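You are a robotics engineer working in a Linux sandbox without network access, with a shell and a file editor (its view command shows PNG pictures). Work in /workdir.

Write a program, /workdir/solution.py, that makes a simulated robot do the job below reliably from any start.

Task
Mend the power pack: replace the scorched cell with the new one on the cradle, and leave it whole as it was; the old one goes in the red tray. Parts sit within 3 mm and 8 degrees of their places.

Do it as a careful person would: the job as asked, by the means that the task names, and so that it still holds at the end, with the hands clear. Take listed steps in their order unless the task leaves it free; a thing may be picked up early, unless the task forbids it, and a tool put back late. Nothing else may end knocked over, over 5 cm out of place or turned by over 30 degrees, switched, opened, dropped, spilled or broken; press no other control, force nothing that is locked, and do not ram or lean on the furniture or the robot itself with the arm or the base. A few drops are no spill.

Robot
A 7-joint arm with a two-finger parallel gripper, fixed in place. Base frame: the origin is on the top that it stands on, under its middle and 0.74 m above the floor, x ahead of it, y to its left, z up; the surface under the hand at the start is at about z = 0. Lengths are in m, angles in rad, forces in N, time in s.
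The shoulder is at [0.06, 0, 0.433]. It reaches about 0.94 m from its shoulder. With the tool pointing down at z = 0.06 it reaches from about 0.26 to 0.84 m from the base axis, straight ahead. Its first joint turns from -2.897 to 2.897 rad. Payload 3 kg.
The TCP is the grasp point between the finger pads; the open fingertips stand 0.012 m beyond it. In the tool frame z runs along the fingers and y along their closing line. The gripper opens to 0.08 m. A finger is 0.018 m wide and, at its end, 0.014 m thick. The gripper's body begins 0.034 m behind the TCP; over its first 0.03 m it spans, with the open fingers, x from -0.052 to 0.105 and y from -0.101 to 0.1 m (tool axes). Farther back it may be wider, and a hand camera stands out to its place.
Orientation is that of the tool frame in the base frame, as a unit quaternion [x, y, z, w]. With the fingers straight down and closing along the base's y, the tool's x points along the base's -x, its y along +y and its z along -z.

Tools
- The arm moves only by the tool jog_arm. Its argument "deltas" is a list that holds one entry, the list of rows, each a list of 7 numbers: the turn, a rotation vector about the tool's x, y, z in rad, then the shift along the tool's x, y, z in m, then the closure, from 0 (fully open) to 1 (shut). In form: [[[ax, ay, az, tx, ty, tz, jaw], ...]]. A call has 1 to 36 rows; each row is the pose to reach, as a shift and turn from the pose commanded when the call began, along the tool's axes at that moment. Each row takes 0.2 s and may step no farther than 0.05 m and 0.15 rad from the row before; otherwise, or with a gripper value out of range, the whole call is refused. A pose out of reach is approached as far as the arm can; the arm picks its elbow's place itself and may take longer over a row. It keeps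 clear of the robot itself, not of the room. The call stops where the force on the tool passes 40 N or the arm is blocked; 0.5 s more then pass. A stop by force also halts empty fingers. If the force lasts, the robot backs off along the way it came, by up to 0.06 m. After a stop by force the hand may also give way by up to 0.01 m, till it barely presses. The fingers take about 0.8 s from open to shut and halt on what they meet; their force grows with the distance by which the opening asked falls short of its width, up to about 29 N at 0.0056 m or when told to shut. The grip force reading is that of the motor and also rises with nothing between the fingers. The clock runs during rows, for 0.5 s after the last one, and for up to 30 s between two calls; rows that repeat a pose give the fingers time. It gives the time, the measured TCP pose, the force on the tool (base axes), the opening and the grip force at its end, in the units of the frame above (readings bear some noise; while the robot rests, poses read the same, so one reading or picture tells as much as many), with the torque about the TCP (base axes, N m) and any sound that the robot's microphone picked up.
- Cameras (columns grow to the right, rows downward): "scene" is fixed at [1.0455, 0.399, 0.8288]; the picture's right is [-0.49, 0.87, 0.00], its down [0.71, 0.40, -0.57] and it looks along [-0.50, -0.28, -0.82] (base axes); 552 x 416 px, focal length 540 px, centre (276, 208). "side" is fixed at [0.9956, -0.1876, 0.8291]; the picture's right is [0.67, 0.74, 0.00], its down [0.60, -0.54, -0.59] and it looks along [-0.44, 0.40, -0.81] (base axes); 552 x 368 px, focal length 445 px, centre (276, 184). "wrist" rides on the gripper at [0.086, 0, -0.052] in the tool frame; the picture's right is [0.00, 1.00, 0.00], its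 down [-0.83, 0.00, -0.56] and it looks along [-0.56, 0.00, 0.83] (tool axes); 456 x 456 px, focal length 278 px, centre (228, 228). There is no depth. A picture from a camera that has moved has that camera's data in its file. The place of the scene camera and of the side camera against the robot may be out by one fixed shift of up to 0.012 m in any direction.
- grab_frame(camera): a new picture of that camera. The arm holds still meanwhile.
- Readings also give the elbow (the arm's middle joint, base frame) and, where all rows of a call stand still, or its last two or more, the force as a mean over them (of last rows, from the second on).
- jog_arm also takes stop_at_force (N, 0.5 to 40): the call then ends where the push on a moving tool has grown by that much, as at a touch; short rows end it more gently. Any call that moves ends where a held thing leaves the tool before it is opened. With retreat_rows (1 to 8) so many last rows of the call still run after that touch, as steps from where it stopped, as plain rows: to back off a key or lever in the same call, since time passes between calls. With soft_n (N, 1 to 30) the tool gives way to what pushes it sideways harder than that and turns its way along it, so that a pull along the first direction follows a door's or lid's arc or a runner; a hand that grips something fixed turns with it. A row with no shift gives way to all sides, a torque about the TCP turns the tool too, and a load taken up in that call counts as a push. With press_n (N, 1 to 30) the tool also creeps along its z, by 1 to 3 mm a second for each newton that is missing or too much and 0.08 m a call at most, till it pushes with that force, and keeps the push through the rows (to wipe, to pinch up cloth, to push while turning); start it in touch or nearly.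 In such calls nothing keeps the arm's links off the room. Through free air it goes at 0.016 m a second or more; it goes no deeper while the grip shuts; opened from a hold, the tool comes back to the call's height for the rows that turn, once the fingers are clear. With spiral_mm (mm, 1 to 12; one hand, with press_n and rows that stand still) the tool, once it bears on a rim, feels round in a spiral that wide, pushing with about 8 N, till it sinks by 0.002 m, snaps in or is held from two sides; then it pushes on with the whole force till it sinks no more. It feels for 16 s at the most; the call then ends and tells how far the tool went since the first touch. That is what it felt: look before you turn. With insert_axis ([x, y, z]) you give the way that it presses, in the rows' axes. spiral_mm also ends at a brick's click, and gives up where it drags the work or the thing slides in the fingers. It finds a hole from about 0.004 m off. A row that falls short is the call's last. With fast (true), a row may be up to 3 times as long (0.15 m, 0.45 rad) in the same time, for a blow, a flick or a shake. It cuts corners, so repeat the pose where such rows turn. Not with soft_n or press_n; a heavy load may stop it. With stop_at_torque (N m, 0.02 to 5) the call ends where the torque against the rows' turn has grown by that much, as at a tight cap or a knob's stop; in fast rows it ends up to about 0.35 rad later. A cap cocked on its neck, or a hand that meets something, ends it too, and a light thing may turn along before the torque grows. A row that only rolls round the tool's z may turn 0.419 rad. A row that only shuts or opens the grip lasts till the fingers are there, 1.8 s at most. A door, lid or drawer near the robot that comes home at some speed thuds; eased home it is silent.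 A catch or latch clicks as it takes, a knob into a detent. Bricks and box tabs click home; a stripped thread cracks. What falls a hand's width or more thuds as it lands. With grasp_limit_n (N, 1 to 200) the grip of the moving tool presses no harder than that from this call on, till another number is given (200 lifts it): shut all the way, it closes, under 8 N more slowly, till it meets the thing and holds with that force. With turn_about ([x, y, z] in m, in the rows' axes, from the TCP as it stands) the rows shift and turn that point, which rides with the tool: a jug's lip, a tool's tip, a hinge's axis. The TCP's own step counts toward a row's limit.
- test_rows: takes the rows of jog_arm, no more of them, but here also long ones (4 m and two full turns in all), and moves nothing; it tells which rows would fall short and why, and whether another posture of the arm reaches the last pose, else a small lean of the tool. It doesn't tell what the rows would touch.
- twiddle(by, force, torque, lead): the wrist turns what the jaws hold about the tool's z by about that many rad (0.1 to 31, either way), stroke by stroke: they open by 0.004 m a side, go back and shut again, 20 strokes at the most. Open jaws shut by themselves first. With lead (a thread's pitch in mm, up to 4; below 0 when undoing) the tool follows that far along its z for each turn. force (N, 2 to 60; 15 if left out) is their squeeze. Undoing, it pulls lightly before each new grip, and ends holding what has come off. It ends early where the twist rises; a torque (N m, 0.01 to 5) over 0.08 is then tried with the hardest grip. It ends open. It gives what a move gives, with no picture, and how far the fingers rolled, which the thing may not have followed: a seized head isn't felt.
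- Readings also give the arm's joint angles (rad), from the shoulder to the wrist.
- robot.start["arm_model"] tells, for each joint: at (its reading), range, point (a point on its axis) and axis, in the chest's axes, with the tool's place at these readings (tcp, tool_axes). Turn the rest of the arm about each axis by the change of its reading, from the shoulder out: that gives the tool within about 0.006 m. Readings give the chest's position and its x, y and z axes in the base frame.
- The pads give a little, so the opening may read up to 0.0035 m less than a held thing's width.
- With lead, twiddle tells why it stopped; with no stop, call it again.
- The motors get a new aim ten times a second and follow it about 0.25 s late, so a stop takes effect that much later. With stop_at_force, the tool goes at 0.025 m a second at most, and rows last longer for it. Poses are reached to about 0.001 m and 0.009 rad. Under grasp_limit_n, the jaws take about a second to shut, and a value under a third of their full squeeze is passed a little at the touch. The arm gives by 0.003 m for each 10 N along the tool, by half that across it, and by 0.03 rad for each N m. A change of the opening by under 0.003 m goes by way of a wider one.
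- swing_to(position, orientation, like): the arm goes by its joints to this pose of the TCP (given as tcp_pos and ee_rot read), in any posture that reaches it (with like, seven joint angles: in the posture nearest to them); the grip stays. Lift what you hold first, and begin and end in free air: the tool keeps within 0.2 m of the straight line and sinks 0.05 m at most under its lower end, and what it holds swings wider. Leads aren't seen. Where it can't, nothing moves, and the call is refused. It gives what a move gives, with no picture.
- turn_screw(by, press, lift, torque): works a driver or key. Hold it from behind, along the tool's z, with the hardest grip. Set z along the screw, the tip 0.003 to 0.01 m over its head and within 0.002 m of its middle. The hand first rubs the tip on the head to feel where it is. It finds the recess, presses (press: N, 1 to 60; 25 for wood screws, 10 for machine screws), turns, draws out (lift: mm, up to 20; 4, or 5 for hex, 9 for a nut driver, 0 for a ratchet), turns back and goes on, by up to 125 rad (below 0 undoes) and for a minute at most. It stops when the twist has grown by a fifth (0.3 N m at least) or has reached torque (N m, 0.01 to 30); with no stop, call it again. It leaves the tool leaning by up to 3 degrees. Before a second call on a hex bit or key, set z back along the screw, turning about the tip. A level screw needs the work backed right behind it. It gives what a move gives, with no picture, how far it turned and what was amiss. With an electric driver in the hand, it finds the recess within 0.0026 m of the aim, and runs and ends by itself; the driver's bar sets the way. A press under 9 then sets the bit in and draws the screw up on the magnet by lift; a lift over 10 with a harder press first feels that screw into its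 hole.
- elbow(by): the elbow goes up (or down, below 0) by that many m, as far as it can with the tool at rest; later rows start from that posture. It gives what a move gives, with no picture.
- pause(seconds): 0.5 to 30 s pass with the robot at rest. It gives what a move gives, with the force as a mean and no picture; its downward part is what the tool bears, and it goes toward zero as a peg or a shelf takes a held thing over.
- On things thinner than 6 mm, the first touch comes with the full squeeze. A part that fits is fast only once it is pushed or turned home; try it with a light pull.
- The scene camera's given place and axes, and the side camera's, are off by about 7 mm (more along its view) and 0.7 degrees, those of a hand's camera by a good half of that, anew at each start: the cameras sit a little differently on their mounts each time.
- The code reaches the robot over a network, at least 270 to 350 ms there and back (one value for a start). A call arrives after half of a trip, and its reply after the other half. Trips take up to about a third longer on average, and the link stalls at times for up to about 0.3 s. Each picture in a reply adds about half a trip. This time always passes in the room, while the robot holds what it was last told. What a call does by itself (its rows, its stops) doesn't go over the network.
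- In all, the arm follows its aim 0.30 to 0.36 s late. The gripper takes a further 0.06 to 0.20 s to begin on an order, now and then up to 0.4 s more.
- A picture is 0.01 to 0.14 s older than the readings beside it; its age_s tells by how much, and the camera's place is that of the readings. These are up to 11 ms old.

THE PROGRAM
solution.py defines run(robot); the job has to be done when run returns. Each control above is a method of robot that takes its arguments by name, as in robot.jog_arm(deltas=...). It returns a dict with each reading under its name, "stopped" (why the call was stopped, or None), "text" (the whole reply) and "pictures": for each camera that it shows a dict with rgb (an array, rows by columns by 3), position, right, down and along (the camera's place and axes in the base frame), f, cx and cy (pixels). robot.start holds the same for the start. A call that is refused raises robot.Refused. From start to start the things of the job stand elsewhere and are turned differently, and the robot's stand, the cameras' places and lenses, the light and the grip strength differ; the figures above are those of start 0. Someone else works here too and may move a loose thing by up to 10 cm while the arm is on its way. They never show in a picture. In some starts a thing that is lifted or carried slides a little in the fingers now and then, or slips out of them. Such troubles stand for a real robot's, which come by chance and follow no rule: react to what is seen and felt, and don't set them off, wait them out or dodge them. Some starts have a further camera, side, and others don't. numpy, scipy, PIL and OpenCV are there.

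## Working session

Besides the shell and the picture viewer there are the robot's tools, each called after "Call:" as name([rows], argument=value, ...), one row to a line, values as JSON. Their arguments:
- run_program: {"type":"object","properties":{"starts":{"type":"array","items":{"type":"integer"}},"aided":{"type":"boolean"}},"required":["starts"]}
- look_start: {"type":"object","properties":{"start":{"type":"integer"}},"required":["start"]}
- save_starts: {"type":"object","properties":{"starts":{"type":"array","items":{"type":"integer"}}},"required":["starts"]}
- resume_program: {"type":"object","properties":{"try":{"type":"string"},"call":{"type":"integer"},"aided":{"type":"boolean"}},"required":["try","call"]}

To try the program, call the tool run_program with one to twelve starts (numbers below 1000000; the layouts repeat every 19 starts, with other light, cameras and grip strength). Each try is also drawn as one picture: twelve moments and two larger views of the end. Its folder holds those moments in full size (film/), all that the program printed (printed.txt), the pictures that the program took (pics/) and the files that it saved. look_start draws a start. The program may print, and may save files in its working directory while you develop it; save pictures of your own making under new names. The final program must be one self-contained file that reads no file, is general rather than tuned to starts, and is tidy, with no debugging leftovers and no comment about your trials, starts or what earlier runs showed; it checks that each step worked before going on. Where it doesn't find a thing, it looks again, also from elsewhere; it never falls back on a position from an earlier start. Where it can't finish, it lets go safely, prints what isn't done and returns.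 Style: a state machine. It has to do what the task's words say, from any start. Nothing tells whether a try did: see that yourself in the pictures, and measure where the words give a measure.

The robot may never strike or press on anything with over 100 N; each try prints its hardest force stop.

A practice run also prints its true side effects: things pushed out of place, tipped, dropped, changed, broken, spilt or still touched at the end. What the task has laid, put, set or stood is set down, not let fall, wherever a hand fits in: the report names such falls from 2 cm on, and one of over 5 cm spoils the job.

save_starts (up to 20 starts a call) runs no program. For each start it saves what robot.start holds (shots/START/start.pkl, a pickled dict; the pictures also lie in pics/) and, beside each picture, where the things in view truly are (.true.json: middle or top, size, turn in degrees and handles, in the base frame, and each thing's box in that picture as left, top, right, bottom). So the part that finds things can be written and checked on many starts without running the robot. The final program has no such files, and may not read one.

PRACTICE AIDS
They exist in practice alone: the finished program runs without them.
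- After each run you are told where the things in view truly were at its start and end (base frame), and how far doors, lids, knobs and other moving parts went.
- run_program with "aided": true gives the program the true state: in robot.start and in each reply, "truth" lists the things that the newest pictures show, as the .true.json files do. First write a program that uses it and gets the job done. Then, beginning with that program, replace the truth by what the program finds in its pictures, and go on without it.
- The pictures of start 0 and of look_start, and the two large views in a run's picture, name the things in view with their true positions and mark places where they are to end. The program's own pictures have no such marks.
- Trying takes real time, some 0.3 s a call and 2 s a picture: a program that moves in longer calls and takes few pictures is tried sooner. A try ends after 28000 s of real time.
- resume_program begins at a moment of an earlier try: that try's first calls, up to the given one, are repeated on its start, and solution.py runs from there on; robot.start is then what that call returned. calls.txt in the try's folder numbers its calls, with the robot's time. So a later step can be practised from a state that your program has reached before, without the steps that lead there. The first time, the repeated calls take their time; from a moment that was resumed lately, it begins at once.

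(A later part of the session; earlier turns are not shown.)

```bash
cd /workdir && cat dev/lib0.py dev/e8.py dev/e11.py
```

```text
import math, json, pickle
import numpy as np
import cv2
from scipy.spatial.transform import Rotation as Rot

def down(yaw):
    """tool x along yaw, z down"""
    c,s=math.cos(yaw),math.sin(yaw)
    return np.array([[c,s,0],[s,-c,0],[0,0,-1.0]])

class Arm:
    def __init__(s,robot):
        s.r=robot; s.take(robot.start); s.jaw=0.0 if robot.start['width']>0.078 else 1.0
        s.cp,s.cR=s.p.copy(),s.R.copy(); s.n=0; s.v=True
    def take(s,o):
        s.o=o; s.p=np.array(o['tcp_pos'],float); s.R=Rot.from_quat(o['ee_rot']).as_matrix()
    def rows(s,ps,**kw):
        rows=[]
        for p,R,j in ps:
            rows.append([*map(float,Rot.from_matrix(s.cR.T@R).as_rotvec()),*map(float,s.cR.T@(p-s.cp)),float(j)])
        o=s.r.jog_arm(deltas=[rows],**kw); s.take(o); s.jaw=ps[-1][2]
        if o['stopped'] or any(k in kw for k in('soft_n','press_n')): s.cp,s.cR=s.p.copy(),s.R.copy()
        else: s.cp,s.cR=np.array(ps[-1][0],float),ps[-1][1].copy()
        if s.v: print('  ->',np.round(s.p,4),'err',np.round((s.p-ps[-1][0])*1000,1),'F',o['ft_force'],'M',o['moment'],'w',o['width'],'g',o['gripper_force'],'stop',(o['stopped'] or '')[:60],[ (k,o[k]) for k in o if 'heard' in k or 'mean' in k])
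        return o
    def go(s,p=None,R=None,jaw=None,step=0.04,hold=0,**kw):
        p=s.cp if p is None else np.array(p,float); R=s.cR if R is None else R; jaw=s.jaw if jaw is None else jaw
        rv=Rot.from_matrix(s.cR.T@R).as_rotvec(); p0,R0=s.cp.copy(),s.cR.copy()
        n=max(1,math.ceil(np.linalg.norm(p-p0)/step),math.ceil(np.linalg.norm(rv)/0.14))
        ps=[(p0+(p-p0)*k/n,R0@Rot.from_rotvec(rv*k/n).as_matrix(),jaw) for k in range(1,n+1)]
        ps+=[ps[-1]]*hold
        for i in range(0,len(ps),36):
            o=s.rows(ps[i:i+36],**kw)
            if o['stopped']: break
        return o
    def swing(s,p,R,**kw):
        o=s.r.swing_to(position=[float(x) for x in p],orientation=[float(x) for x in Rot.from_matrix(R).as_quat()],**kw); s.take(o)
        s.cp,s.cR=np.array(p,float),R.copy()
        print('  swing->',np.round(s.p,4),o['stopped'],o['joint angles'])
        return o
    def snap(s,name,cam='wrist'):
        o=s.r.grab_frame(camera=cam); pic=o['pictures'][cam]
        pickle.dump(dict(pic=pic,p=s.p,R=s.R,truth=o.get('truth')),open(name+'.pkl','wb'))
        cv2.imwrite(name+'.png',pic['rgb'][:,:,::-1])
        return o
CAM_P=np.array([0.086,0,-0.052]); CAM_A=np.array([-0.5624,0,0.8268]); CAM_D=np.array([-0.8268,0,-0.5624]); CAM_R=np.array([0,1.,0])
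def cam_pose(pos,along,dn):
    along=np.array(along,float); along/=np.linalg.norm(along)
    dn=np.array(dn,float); dn-=along*(dn@along); dn/=np.linalg.norm(dn)
    rt=np.cross(dn,along)
    R=np.c_[rt,dn,along]@np.c_[CAM_R,CAM_D,CAM_A].T
    R=Rot.from_matrix(R).as_matrix()
    return np.array(pos)-R@CAM_P,R
def W(w): return 1-w/0.08

def T(o,*names):
    for t in o['truth']:
        if not names or any(n in t['name'] for n in names): print('     ',t['name'],t.get('centre'),t['size'],t['yaw'],t.get('tilt'),t.get('foot_top_z'))
def fine(a,p,R=None,n=3,tol=0.0003):
    p=np.array(p,float); R=a.cR if R is None else R
    a.go(p,R)
    for i in range(n):
        e=p-a.p; er=Rot.from_matrix(R@a.R.T).as_rotvec()
        if a.v: print('     fine',np.round(e*1000,2),np.round(er*1000,1))
        if np.abs(e).max()<tol and np.abs(er).max()<0.002: break
        a.go(a.cp+e,Rot.from_rotvec(er).as_matrix()@a.cR)
def find(o,name,near=None):
    c=[t for t in o['truth'] if t['name']==name]
    if near is not None: c.sort(key=lambda t:np.linalg.norm(np.array(t['centre'][:2])-near[:2]))
    return c[0]
class Lost(Exception): pass
def run(robot):
    a=Arm(robot); a.v=False
    cov=find(robot.start,'battery cover'); c0=np.array(cov['centre']); c0[2]=0; yaw=math.radians(cov['yaw'])
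    ex=np.array([math.cos(yaw),math.sin(yaw),0]); ey=np.array([-ex[1],ex[0],0]); R=down(yaw)
    P=lambda x,y,z:c0+x*ex+y*ey+[0,0,z]
    L=lambda p:np.round([(p-c0)@ex*1000,(p-c0)@ey*1000,p[2]*1000]).astype(int).tolist()
    cell=np.array(find(robot.start,'cell')['centre']); cl=np.array(L(cell))/1000
    held=[None]; seen={}
    def watch(o):
        for t in o.get('truth',[]):
            if 'centre' not in t: continue
            p=np.array(t['centre']); 
            if held[0] and t['name']==held[0][0] and (t['name'] not in('cell','steel clip') or np.linalg.norm(p-a.p)<0.03):
                rel=np.round(a.R.T@(p-a.p)*1000).astype(int); st=(rel,t['tilt'])
                if held[0][1] is None: held[0][1]=st
                elif np.abs(rel-held[0][1][0]).max()>=2 or abs(t['tilt']-held[0][1][1])>=2:
                    print('  SLIDE t',o.get('time'),t['name'],held[0][1],st,t['foot_top_z'],'since',round(a.o['time']-held[0][2],1),'w',a.o['width'],a.o['gripper_force'],L(a.p)); held[0][1]=st
    rows=a.rows
    def rows2(ps,**kw):
        o=rows(ps,**kw); watch(o)
        if o.get('heard'): print('  heard',o['heard'],o['time'])
        if held[0] and (o['width']<held[0][3]-0.002 or 'left' in (o['stopped'] or '')):
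            print('  LOST',held[0][0],'t',o['time'],'since',round(o['time']-held[0][2],1),'at',L(a.p),o['stopped'],o['width'],o['gripper_force']); raise Lost
        return o
    a.rows=rows2
    def look(name,near):
        o=a.snap('x'); c=[t for t in o['truth'] if t['name']==name]
        if not c: o=a.snap('x','scene')
        t=find(o,name,near)
        if np.linalg.norm(np.array(t['centre'])[:2]-near[:2])>0.004: print('  MOVED',name,L(near),L(np.array(t['centre'])),t['yaw'],t['tilt'],a.o['time'])
        return t
    def pick(name,near,z,w,seat=False,lift=0.03):
        a.go([a.cp[0],a.cp[1],0.085]); a.go([near[0],near[1],0.085],R,jaw=W(w))
        t=look(name,near); p=np.array(t['centre']); Rg=R if seat else down(math.radians(t['yaw']))
        if seat: p=near
        a.go([p[0],p[1],0.085],Rg)
        fine(a,[p[0],p[1],z],Rg,n=1,tol=0.0007)
        a.go(jaw=1.0,hold=2); held[0]=[name,None,a.o['time'],a.o['width']]; print('pick',name,a.o['time'],a.o['width'],a.o['gripper_force'])
        watch(a.o)
        if seat: a.go(a.cp+[0,0,0.006],step=0.003)
        a.go(a.cp+[0,0,lift-(0.006 if seat else 0)],step=0.02)
    def park(p,z,w):
        a.go([p[0],p[1],a.cp[2]],R); a.go([p[0],p[1],z+0.008]); a.go([p[0],p[1],z-0.006],stop_at_force=3); held[0]=None; a.go(jaw=W(w),hold=1)
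    def seat(name,p,zh,z,w):
        a.go([p[0],p[1],zh],R)
        for k in range(5):
            t=find(a.o,name,a.p); off=np.array(t['centre'])-a.p; off[2]=0
            fine(a,np.array([p[0],p[1],zh])-off*(np.linalg.norm(off)>0.001),R,n=2,tol=0.0005)
            a.go(a.cp+[0,0,z-0.003-zh],stop_at_force=8)
            t=find(a.o,name,a.p); print('  seat',name,L(np.array(t['centre'])),t['tilt'])
            if a.p[2]<z+0.0012: break
            a.go(a.cp+[0,0,zh-a.p[2]])
        held[0]=None; a.go(jaw=W(w),hold=1)
    def free(y,hx,x=0): return not(abs(cl[1]-y)<0.075 and abs(cl[0]-x)<hx+0.05)
    xs=-0.03
    ys=[y for y in(-0.09,-0.165,-0.24,-0.3) if free(y,0.15,xs)]
    if len(ys)<2: xs=-0.17; ys=[-0.09,-0.165]
    pc,pr=P(xs,ys[0],0),P(xs,ys[1],0); k1,k2=P(-0.06,0.09,0),P(-0.12,0.09,0)
    steps=[]
    try:
        pick('battery cover',P(0,0,0),0.038,0.07,True,0.037); park(pc,0.023,0.06)
        pick('steel clip',P(0.1065,0,0),0.034,0.05,True,0.027); park(k1,0.019,0.045)
        pick('steel clip',P(-0.1065,0,0),0.034,0.05,True,0.027); park(k2,0.019,0.045)
        pick('cell retainer',P(0,0,0),0.039,0.05,True,0.02); park(pr,0.012,0.045)
        a.go([a.cp[0],a.cp[1],0.085]); a.go(P(0,0,0.15)); o=a.snap('cells'); t=find(o,'scorched cell'); print('cells',[(t['name'][0],L(np.array(t['centre'])),t['yaw']-cov['yaw']) for t in o['truth'] if t['name'].endswith('cell')])
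        bay=P(round((np.array(t['centre'])-c0)@ex/0.0355)*0.0355,0,0); Rb=down(math.radians(t['yaw']))
        pick('scorched cell',bay,0.032,0.035,True,0.022); park(P(-0.28,0,0),0.021,0.035)
        pick('cell',cell,0.016,0.04,False,0.04); seat('cell',bay,0.053,0.031,0.035)
        pick('cell retainer',pr,0.013,0.05,False,0.045); seat('cell retainer',P(0,0,0),0.052,0.040,0.045)
        pick('steel clip',k1,0.019,0.05,False,0.042); seat('steel clip',P(0.1065,0,0),0.058,0.034,0.045)
        pick('steel clip',k2,0.019,0.05,False,0.042); seat('steel clip',P(-0.1065,0,0),0.058,0.034,0.045)
        pick('battery cover',pc,0.023,0.07,False,0.053); a.go(P(0,0,0.076)); seat('battery cover',P(0,0,0),0.046,0.038,0.06)
        a.go(P(0,0,0.15)); print('DONE')
    except Lost:
        n=held[0][0]; held[0]=None; a.go(a.cp+[0,0,0.15],jaw=0); o=a.snap('lost'); o2=a.snap('lost2','scene')
        for t in o['truth']+[t for t in o2['truth'] if t not in o['truth']]:
            if t['name']==n or(n=='cell retainer' and 'board' in t['name']): print('   lies',t['name'],L(np.array(t['centre'])),t['yaw']-cov['yaw'],t['tilt'],t['foot_top_z'])
def run(robot):
    a=Arm(robot); a.v=False
    cov=find(robot.start,'battery cover'); c0=np.array(cov['centre']); c0[2]=0; yaw=math.radians(cov['yaw'])
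    ex=np.array([math.cos(yaw),math.sin(yaw),0]); ey=np.array([-ex[1],ex[0],0]); R=down(yaw)
    P=lambda x,y,z:c0+x*ex+y*ey+[0,0,z]
    a.go([a.p[0],a.p[1],0.37]); a.go(P(0,-0.03,0.37),R); a.go(P(0.05,-0.1,0.15),R)
    def test(p,Rt):
        rows=[[*map(float,Rot.from_matrix(a.cR.T@Rt).as_rotvec()),*map(float,a.cR.T@(q-a.cp)),0.5] for q in (p+[0.06,0,0.12],p)]
        return robot.test_rows(deltas=[rows])
    c=find(robot.start,'cell'); p=np.array(c['centre'])+[0,0,0.007]; cy=math.radians(c['yaw']); print(c)
    o=test(p,down(cy)); print({k:v for k,v in o.items() if k!='pictures'})
    az=math.atan2(p[1],p[0]-.06)
    for t in range(0,360,30):
        for lean in (0,0.3):
            o=test(p,Rot.from_rotvec(lean*np.array([-math.sin(az),math.cos(az),0])).as_matrix()@down(cy+math.radians(t))); print(t,lean,str(o.get('would fall short'))[:170], o['text'][-90:].replace('\n',' '))
    for kw,dz in (({},0.003),({},0.01),(dict(stop_at_force=8),0.003),(dict(stop_at_force=8),0.01)):
        a.go(P(0.05,-0.1,0.27)); E=[]
        for k in range(20):
            a.go(a.cp-[0,0,dz],**kw); E.append(a.p-a.cp)
        E=np.array(E)*1000; print(kw,dz,'mean',E.mean(0).round(2),'std',E.std(0).round(2),'diff std',np.diff(E,axis=0).std(0).round(2)); print(E[:,:2].round(1).tolist())
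```

View /workdir/start0/pics/000_scene.png

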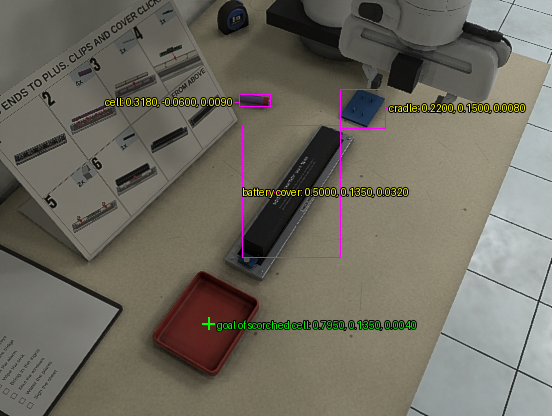

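```bash
cd /workdir && ls runs runs/00[3-7]_start0 runs/011_start* | head -150; cat dev/t2.py dev/maps.py dev/mont.py dev/t1.py
```

```text
runs:
002_start1
003_start0
004_start0
005_start0
006_start0
007_start0
008_start10
009_start4
009_start6
011_start0
011_start1
011_start3
011_start4
011_start7
011_start8
012_start4
013_start0
013_start4
014_start2

runs/003_start0:
a0.pkl
a0.png
a1.pkl
a1.png
a2.pkl
a2.png
a3.pkl
a3.png
a4.pkl
a4.png
a5.pkl
a5.png
a6.pkl
a6.png
calls.txt
film
film.png
l0.pkl
l0.png
l1.pkl
l1.png
l2.pkl
l2.png
l3.pkl
l3.png
l4.pkl
l4.png
l5.pkl
l5.png
pics
printed.txt
solution.py

runs/004_start0:
a0.pkl
a0.png
a1.pkl
a1.png
a2.pkl
a2.png
b0.pkl
b0.png
b1.pkl
b1.png
b2.pkl
b2.png
c0.pkl
c0.png
calls.txt
film
film.png
g0.pkl
g0.png
g1.pkl
g1.png
g2.pkl
g2.png
g3.pkl
g3.png
g3s.pkl
g3s.png
pics
printed.txt
solution.py

runs/005_start0:
a0.pkl
a0.png
a1.pkl
a1.png
a2.pkl
a2.png
b0.pkl
b0.png
b1.pkl
b1.png
b2.pkl
b2.png
calls.txt
film
film.png
g0.pkl
g0.png
g1.pkl
g1.png
h0.pkl
h0.png
h1.pkl
h1.png
i0.pkl
i0.png
i1.pkl
i1.png
pics
printed.txt
r0.pkl
r0.png
r1.pkl
r1.png
r2.pkl
r2.png
r3.pkl
r3.png
solution.py

runs/006_start0:
calls.txt
film
film.png
g0.pkl
g0.png
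g1.pkl
g1.png
g2.pkl
g2.png
g3.pkl
g3.png
g4.pkl
g4.png
n0.pkl
n0.png
n1.pkl
n1.png
n2.pkl
n2.png
n3.pkl
n3.png
n4.pkl
from core import *
cam=Camera()
def L(f,w=0.08):
    d=pickle.load(open('../runs/'+f+'.pkl','rb')); v=mk(d['pic'],cam,w); v.truth=d['truth']; return v
vs=[L(f'003_start0/a{i}') for i in (3,1,2,5,6)]
P0=pose(.5005,.1338,0,yaw=math.pi); rng=np.random.default_rng(1)
for k in range(8):
    cam.mount=pose(*rng.normal(0,0.003,3),*rng.normal(0,0.005,3)); g=P0@pose(*rng.uniform(-.004,.004,2),0,yaw=rng.uniform(-.01,.01)); t=time.time()
    f=align(vs,CLOSED_PACK,g,[.006,.006,0,0,0,.015,.008,.008,.008,.015,.015,.015]); cam.mount=cam.mount@f.mount
    f2=align(vs,CLOSED_PACK,f.pose,[.002,.002,0,0,0,.005,.002,.002,.002,.005,.005,.005]); cam.mount=cam.mount@f2.mount
    print(round(f.support,2),round(f2.support,2),mm(vector(inv(P0)@f2.pose),2),mm(vector(cam.mount),2),round(time.time()-t,1))
pack=f2.pose
ims=[draw(v,[(CLOSED_PACK,pack)],fingers=True) for v in vs[:3]]
def test(f,w,shape,T,spread,bl=(),n=5):
    v=L(f,w); out=[]; t=time.time()
    for k in range(n):
        g=T@pose(*(rng.uniform(-.8,.8,6)*spread)); r=align([v],shape,g,spread,bl); out.append(np.r_[vector(inv(T)@r.pose),r.support/10])
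    out=np.array(out); print(f,'med',mm(np.median(out,0)),'range',mm(np.ptp(out,axis=0)),round((time.time()-t)/n,2)); ims.append(draw(v,[(shape,r.pose)],bl,fingers=True))
H=np.array([.006,.0005,.006,.003,.1,.003]); Tb=np.array([.012,.012,0,0,0,.1]); S=lambda x,z:pack@pose(x,0,z)
test('004_start0/g1',.0396,COVER,S(0,.032),H*[0,1,1,1,1,1])
test('005_start0/g0',.0285,CLIP,S(.1065,.0265),H)
test('005_start0/g1',.0285,CLIP,S(-.1065,.0265),H)
v=L('005_start0/h0'); test('005_start0/h0',.0285,CLIP,v.tool@DOWN@pose(z=-.008),H)
v=L('005_start0/h1'); test('005_start0/h1',.0285,CLIP,v.tool@DOWN@pose(z=-.008),H)
test('005_start0/r1',.0233,RETAINER,S(0,.0315),H)
test('005_start0/r0',.05,RETAINER,S(0,.0315),Tb)
test('006_start0/g0',.0174,OLD_CELL,S(-.0355,.024),H)
v=L('006_start0/n1'); test('006_start0/n1',.0174,NEW_CELL,v.tool@DOWN@pose(z=-.007),H)
v=L('006_start0/n2'); test('006_start0/n2',.0174,NEW_CELL,v.tool@DOWN@pose(z=-.007),H)
for f,w,n,sh,z in(('005_start0/i0',.045,'steel clip',CLIP,.0115),('005_start0/r3',.05,'cell retainer',RETAINER,.0045),('004_start0/c0',.08,'battery cover',COVER,.017),('006_start0/n0',.04,'cell',NEW_CELL,.009)):
    v=L(f); t=min([t for t in v.truth if t['name']==n],key=lambda t:norm(np.array(t['centre'])-v.tool[:3,3])); test(f,w,sh,pose(.0005,-.0012)@at_height(tpose(t),z),Tb)
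test('004_start0/a0',.08,CLIP,S(.1065,.0265),Tb*.4)
sheet(ims,5,scale=0.85)
import pickle,json,cv2,numpy as np,math,glob
def truth(s):
    T={}
    for f in glob.glob(f'../shots/{s}/pics/*.true.json'):
        for t in json.load(open(f))['things']: T[t['name']]=t
    return T
if __name__=='__main__':
  ims=[]
  for s in range(19):
    d=pickle.load(open(f'../shots/{s}/start.pkl','rb')); T=truth(s)
    c=np.array(T['battery cover']['centre'][:2]); a=math.radians(T['battery cover']['yaw']); ex=np.array([math.cos(a),math.sin(a)]); ey=np.array([-ex[1],ex[0]])
    loc=lambda p:np.round([(np.array(p[:2])-c)@ex,(np.array(p[:2])-c)@ey],3)
    print(s,'base',loc([0.06,0]),'cell',loc(T['cell']['centre']),(T['cell']['yaw']-T['battery cover']['yaw'])%360,'r',round(np.hypot(T['cell']['centre'][0]-0.06,T['cell']['centre'][1]),3),'leaf',(loc(T['leaflet']['centre']),(T['leaflet']['yaw']-T['battery cover']['yaw']+180)%360-180) if 'leaflet' in T else None,'cradle',loc(T['cradle']['centre']) if 'cradle' in T else None)
    u,v=np.meshgrid(np.arange(-0.45,0.55,0.0028),np.arange(0.4,-0.5,-0.0028))
    P=np.dstack([c[0]+u*ex[0]+v*ey[0],c[1]+u*ex[1]+v*ey[1],0*u])
    p=d['pictures']['side' if s in(7,11) else 'scene']; q=P-p['position']; z=q@p['along']
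    im=cv2.remap(p['rgb'][:,:,::-1],(q@p['right']/z*p['f']+p['cx']).astype('f4'),(q@p['down']/z*p['f']+p['cy']).astype('f4'),1)
    im=(255*(im/255.)**0.7).astype('u1')
    cv2.putText(im,str(s),(5,25),0,0.9,(0,255,255),2); ims.append(im)
  ims.append(ims[0]*0)
  cv2.imwrite('../pics/a.png',np.vstack([np.hstack(ims[i*5:i*5+5]) for i in range(4)]))
import sys,cv2,numpy as np
# mont.py out cols scale files...
out,cols,sc=sys.argv[1],int(sys.argv[2]),float(sys.argv[3])
ims=[]
import os
g=float(os.environ.get('G',1))
for f in sys.argv[4:]:
    im=cv2.imread(f)
    if g!=1: im=(255*(im/255.)**g).astype(np.uint8)
    im=cv2.resize(im,None,fx=sc,fy=sc,interpolation=cv2.INTER_CUBIC if sc>1 else cv2.INTER_AREA)
    cv2.putText(im,f.split('/')[-1][:-4],(5,18),0,0.6,(0,255,255),1); ims.append(im)
H=max(i.shape[0] for i in ims);W=max(i.shape[1] for i in ims)
ims=[cv2.copyMakeBorder(i,0,H-i.shape[0],0,W-i.shape[1],0) for i in ims]
while len(ims)%cols: ims.append(ims[0]*0)
cv2.imwrite('/workdir/pics/'+out+'.png',np.vstack([np.hstack(ims[i:i+cols]) for i in range(0,len(ims),cols)]))
from core import *
for s in range(38):
    d=pickle.load(open(f'../shots/{s}/start.pkl','rb')); T=tpose(truth(s)['battery cover']); out=[]
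    V={k:mk(p,Camera(),d['width'] if k=='wrist' else None) for k,p in d['pictures'].items()}
    for ks in (list(V),['scene','wrist']):
        t=time.time(); vs=[V[k] for k in ks]; g=Ground(pose(0.06),0.8,0.005)
        r=g.rectangles(g.evidence(vs,'black',0.035),g.evidence(vs,'table',0),(0.31,0.045),0.035,2)
        e=vector(inv(T)@r[0][1]); out.append((round(r[0][0],2),round(r[1][0],2),mm(e[:2],0),round((math.degrees(e[5])+90)%180-90)))
    print(s,out,round(time.time()-t,2))
```

```bash
cd /workdir && python3 - <<'E'
import pickle
s=pickle.load(open('shots/0/start.pkl','rb'))
print(s.keys())
print(s['text'][:1500])
for k,v in s.items():
    if k not in('pictures','text'): print(k,str(v)[:1500])
print({k:(v if k!='rgb' else v.shape) for k,v in s['pictures']['wrist'].items()})
E
cat shots/0/pics/000_scene.true.json | head -c 2500
```

```text
dict_keys(['stopped', 'text', 'time', 'tcp_pos', 'ee_rot', 'ft_force', 'moment', 'width', 'gripper_force', 'joint angles', 'elbow', 'chest position', 'chest axes', 'pictures', 'arm_model'])
time: 0.0
tcp_pos: [0.479, 0.2892, 0.3197]
ee_rot: [0.0, 1.0, 0.0, 0.0]
ft_force: [-0.4, 0.4, -0.5]
moment: [-0.02, -0.02, 0.01]
width: 0.0798
gripper_force: 0.1
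joint angles: [0.6, 0.04, 0.003, 2.334, 0.0, 0.768, 0.604]
elbow: [0.1388, 0.0505, 0.7458]
chest position: [-0.0001, 0.0001, 0.433]
chest axes: [[1.0, 0.0, 0.0], [0.0, 1.0, 0.0], [0.0, 0.0, 1.0]]
stopped None
time 0.0
tcp_pos [0.479, 0.2892, 0.3197]
ee_rot [0.0, 1.0, 0.0, 0.0]
ft_force [-0.4, 0.4, -0.5]
moment [-0.02, -0.02, 0.01]
width 0.0798
gripper_force 0.1
joint angles [0.6, 0.04, 0.003, 2.334, 0.0, 0.768, 0.604]
elbow [0.1388, 0.0505, 0.7458]
chest position [-0.0001, 0.0001, 0.433]
chest axes [[1.0, 0.0, 0.0], [0.0, 1.0, 0.0], [0.0, 0.0, 1.0]]
arm_model {'at': [0.5997, 0.04014, 0.00436, 2.33263, -0.00035, 0.76882, 0.60423], 'range': [[-2.86234, 2.86234], [-1.72788, 1.72788], [-2.86234, 2.86234], [0.10472, 3.03687], [-2.86234, 2.86234], [-0.57596, 3.12414], [-3.64774, 2.07694]], 'point': [[0.06, 0.0, 0.0], [0.06, 0.0, 0.0], [0.0705, 0.0072, 0.3158], [0.1383, 0.054, 0.3125], [0.4068, 0.2393, 0.0938], [0.4068, 0.2393, 0.0938], [0.4792, 0.2893, -0.0132]], 'axis': [[0.0, 0.0, 1.0], [-0.5644, 0.8255, 0.0], [0.0331, 0.0227, 0.9992], [-0.568, 0.823, 0.0002], [0.5721, 0.395, -0.7188], [-0.5682, 0.8229, 0.0], [0.0, 0.0, -1.0]], 'slides': [False, False, False, False, False, False, False], 'tcp': [0.4792, 0.2893, -0.1132], 'tool_axes': [[-1.0, 0.0, 0.0], [0.0, 1.0, 0.0], [0.0, 0.0, -1.0]]}
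{'position': array([0.3935, 0.2882, 0.3718]), 'right': array([-0.e+00,  1.e+00,  2.e-04]), 'down': array([ 8.268e-01, -1.000e-04,  5.624e-01]), 'along': array([ 5.624e-01,  2.000e-04, -8.268e-01]), 'f': 277.5, 'cx': 228.0, 'cy': 228.0, 'age_s': 0.035, 'rgb': (456, 456, 3)}
{"time_s": 0.0, "things": [{"name": "cell", "centre": [0.318, -0.06, 0.009], "size": [0.065, 0.018, 0.018], "yaw": 108.0, "tilt": 0, "foot_top_z": [0.0, 0.018], "box": [239, 94, 270, 106]}, {"name": "battery cover", "centre": [0.5, 0.135, 0.032], "size": [0.302, 0.04, 0.034], "yaw": 180.0, "tilt": 0, "foot_top_z": [0.015, 0.049], "box": [242, 125, 340, 257]}, {"name": "scrap", "top": [0.795, 0.135, 0.004], "size": [0.134, 0.114], "yaw": 180.0}, {"name": "cradle", "centre": [0.22, 0.15, 0.008], "size": [0.096, 0.064, 0.015], "yaw": 180.0, "tilt": 0, "foot_top_z": [0.0, 0.015], "box": [340, 89, 385, 128]}]}
```

```bash
cd /workdir && G=0.7 python3 dev/mont.py a 4 0.9 runs/003_start0/a3.png runs/003_start0/l1.png runs/004_start0/g1.png runs/004_start0/a0.png runs/005_start0/g0.png runs/005_start0/h0.png runs/005_start0/r0.png runs/005_start0/r1.png runs/005_start0/a0.png runs/006_start0/g0.png runs/006_start0/n1.png runs/006_start0/n3.png
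```

```text
(no output)
```

View /workdir/pics/a.png

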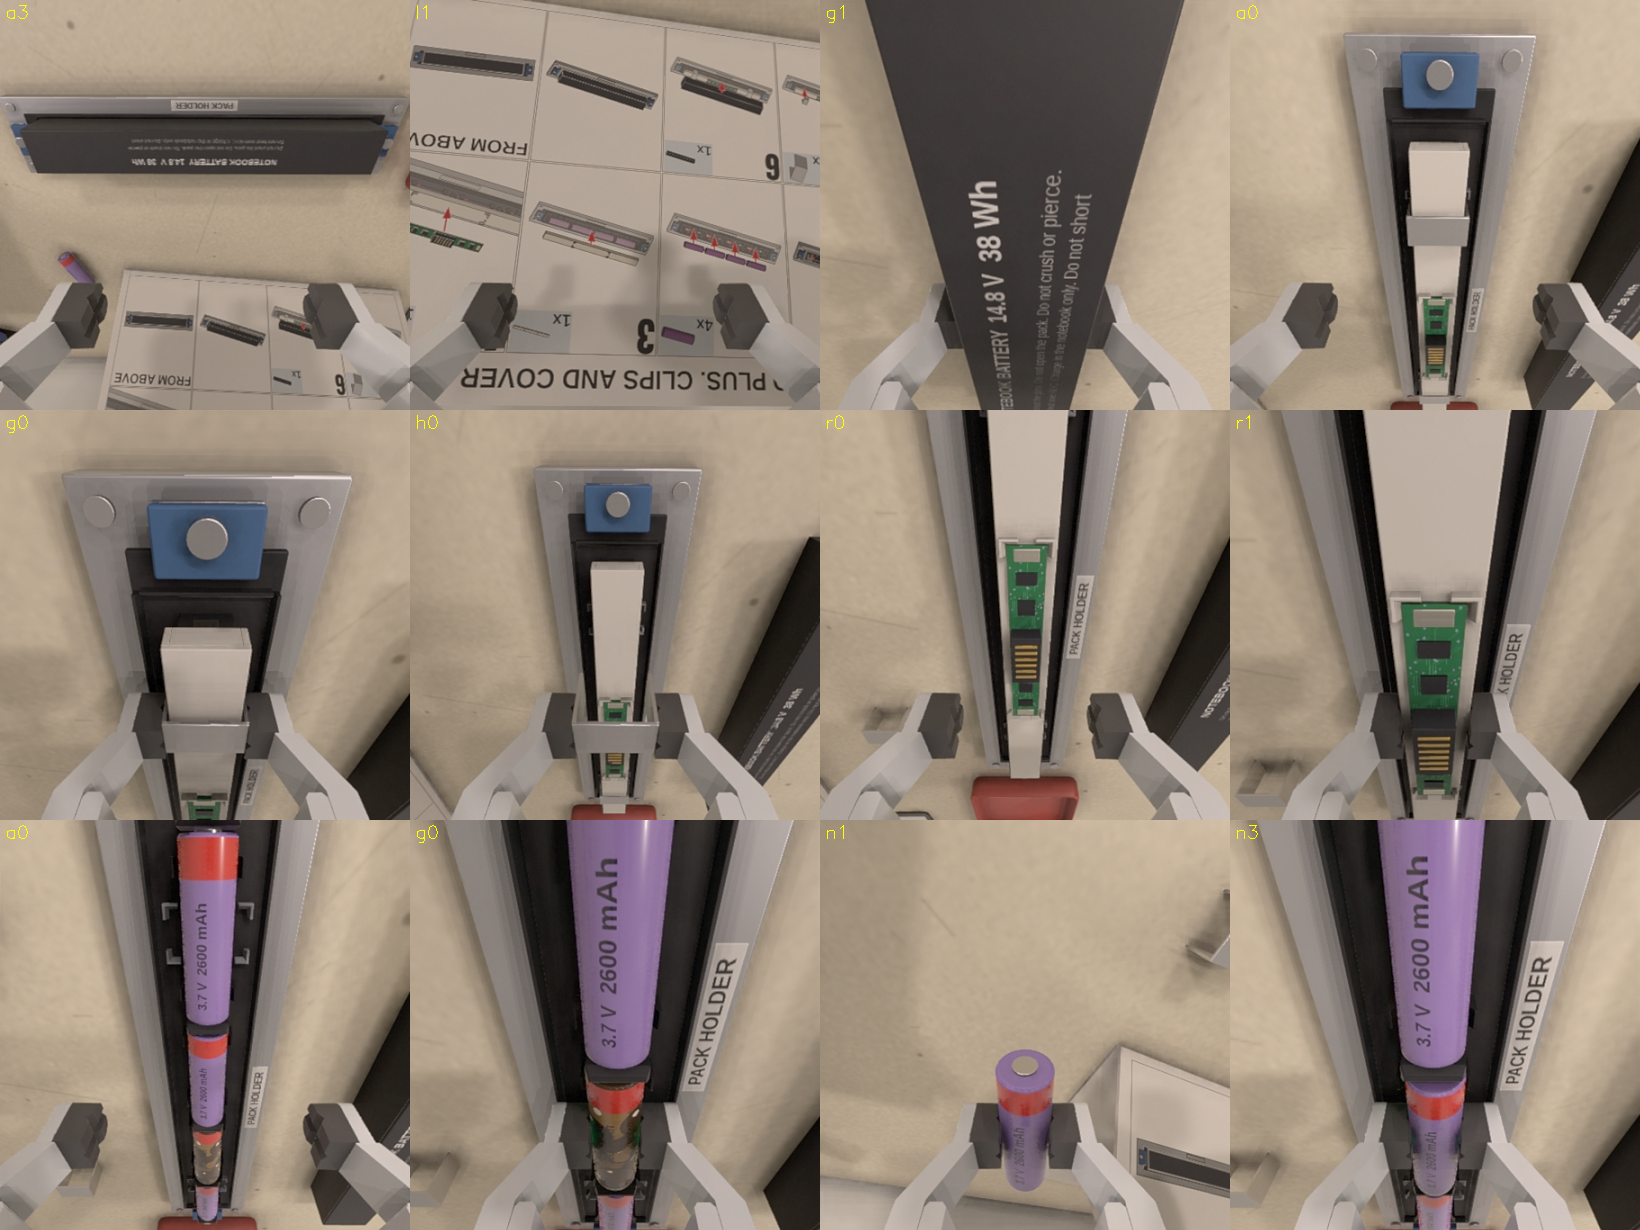

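```bash
cd /workdir && ls runs/006_start0 runs/007_start0 && G=0.6 python3 dev/mont.py a 4 0.9 runs/006_start0/g[1-4].png runs/005_start0/a[12].png runs/005_start0/r[23].png && cat runs/011_start0/printed.txt | head -40; head -30 runs/011_start0/calls.txt
```

```text
runs/006_start0:
calls.txt
film
film.png
g0.pkl
g0.png
g1.pkl
g1.png
g2.pkl
g2.png
g3.pkl
g3.png
g4.pkl
g4.png
n0.pkl
n0.png
n1.pkl
n1.png
n2.pkl
n2.png
n3.pkl
n3.png
n4.pkl
n4.png
pics
printed.txt
solution.py

runs/007_start0:
c0.pkl
c0.png
c1.pkl
c1.png
calls.txt
d0.pkl
d0.png
d1.pkl
d1.png
e0.pkl
e0.png
e1.pkl
e1.png
f0.pkl
f0.png
f1.pkl
f1.png
film
film.png
g0.pkl
g0.png
g1.pkl
g1.png
pics
printed.txt
r0.pkl
r0.png
r1.pkl
r1.png
r2.pkl
r2.png
r3.pkl
r3.png
solution.py
v0.pkl
v0.png
v1.pkl
v1.png
v2.pkl
v2.png
v3.pkl
v3.png
v4.pkl
v4.png
pick battery cover 9.9 0.0398 28.8
  heard pop 11.3
pick steel clip 28.2 0.0287 29.4
  heard pop 29.5
pick steel clip 46.3 0.0286 29.1
  heard pop 47.7
pick cell retainer 64.6 0.0233 28.7
cells [('c', [-106, 0, 24], 0.0), ('c', [182, 195, 9], -72.0), ('c', [35, 0, 24], 0.0), ('c', [107, 0, 24], 0.0), ('s', [-35, 0, 24], 0.0)]
pick scorched cell 86.4 0.0174 29.1
pick cell 108.3 0.0173 28.6
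  SLIDE t 118.1 cell (array([-1,  0,  7]), 1) (array([0, 1, 7]), 5) [0.014, 0.034] since 9.8 w 0.0176 29.1 [-35, 0, 31]
  seat cell [-35, 0, 24] 5
pick cell retainer 129.3 0.0234 28.7
  seat cell retainer [1, 0, 33] 0
pick steel clip 147.9 0.0283 29.5
  heard snap 157.0
  seat steel clip [107, 0, 27] 0
pick steel clip 168.9 0.0286 28.8
  heard snap 177.7
  seat steel clip [-106, 0, 27] 0
pick battery cover 188.3 0.0399 28.5
  heard snap 196.6
  seat battery cover [0, 0, 32] 0
DONE
1 2.0 s jog_arm
2 3.8 s jog_arm
3 4.1 s grab_frame
4 5.5 s jog_arm
5 6.8 s jog_arm
6 7.9 s jog_arm
7 9.9 s jog_arm
8 11.3 s jog_arm
9 12.6 s jog_arm
10 14.2 s jog_arm
11 15.5 s jog_arm
12 17.1 s jog_arm
13 18.9 s jog_arm
14 20.2 s jog_arm
15 22.1 s jog_arm
16 22.4 s grab_frame
17 23.8 s jog_arm
18 25.1 s jog_arm
19 26.2 s jog_arm
20 28.2 s jog_arm
21 29.5 s jog_arm
22 30.9 s jog_arm
23 32.9 s jog_arm
24 34.0 s jog_arm
25 35.5 s jog_arm
26 37.3 s jog_arm
27 38.6 s jog_arm
28 40.3 s jog_arm
29 40.6 s grab_frame
30 41.9 s jog_arm
```

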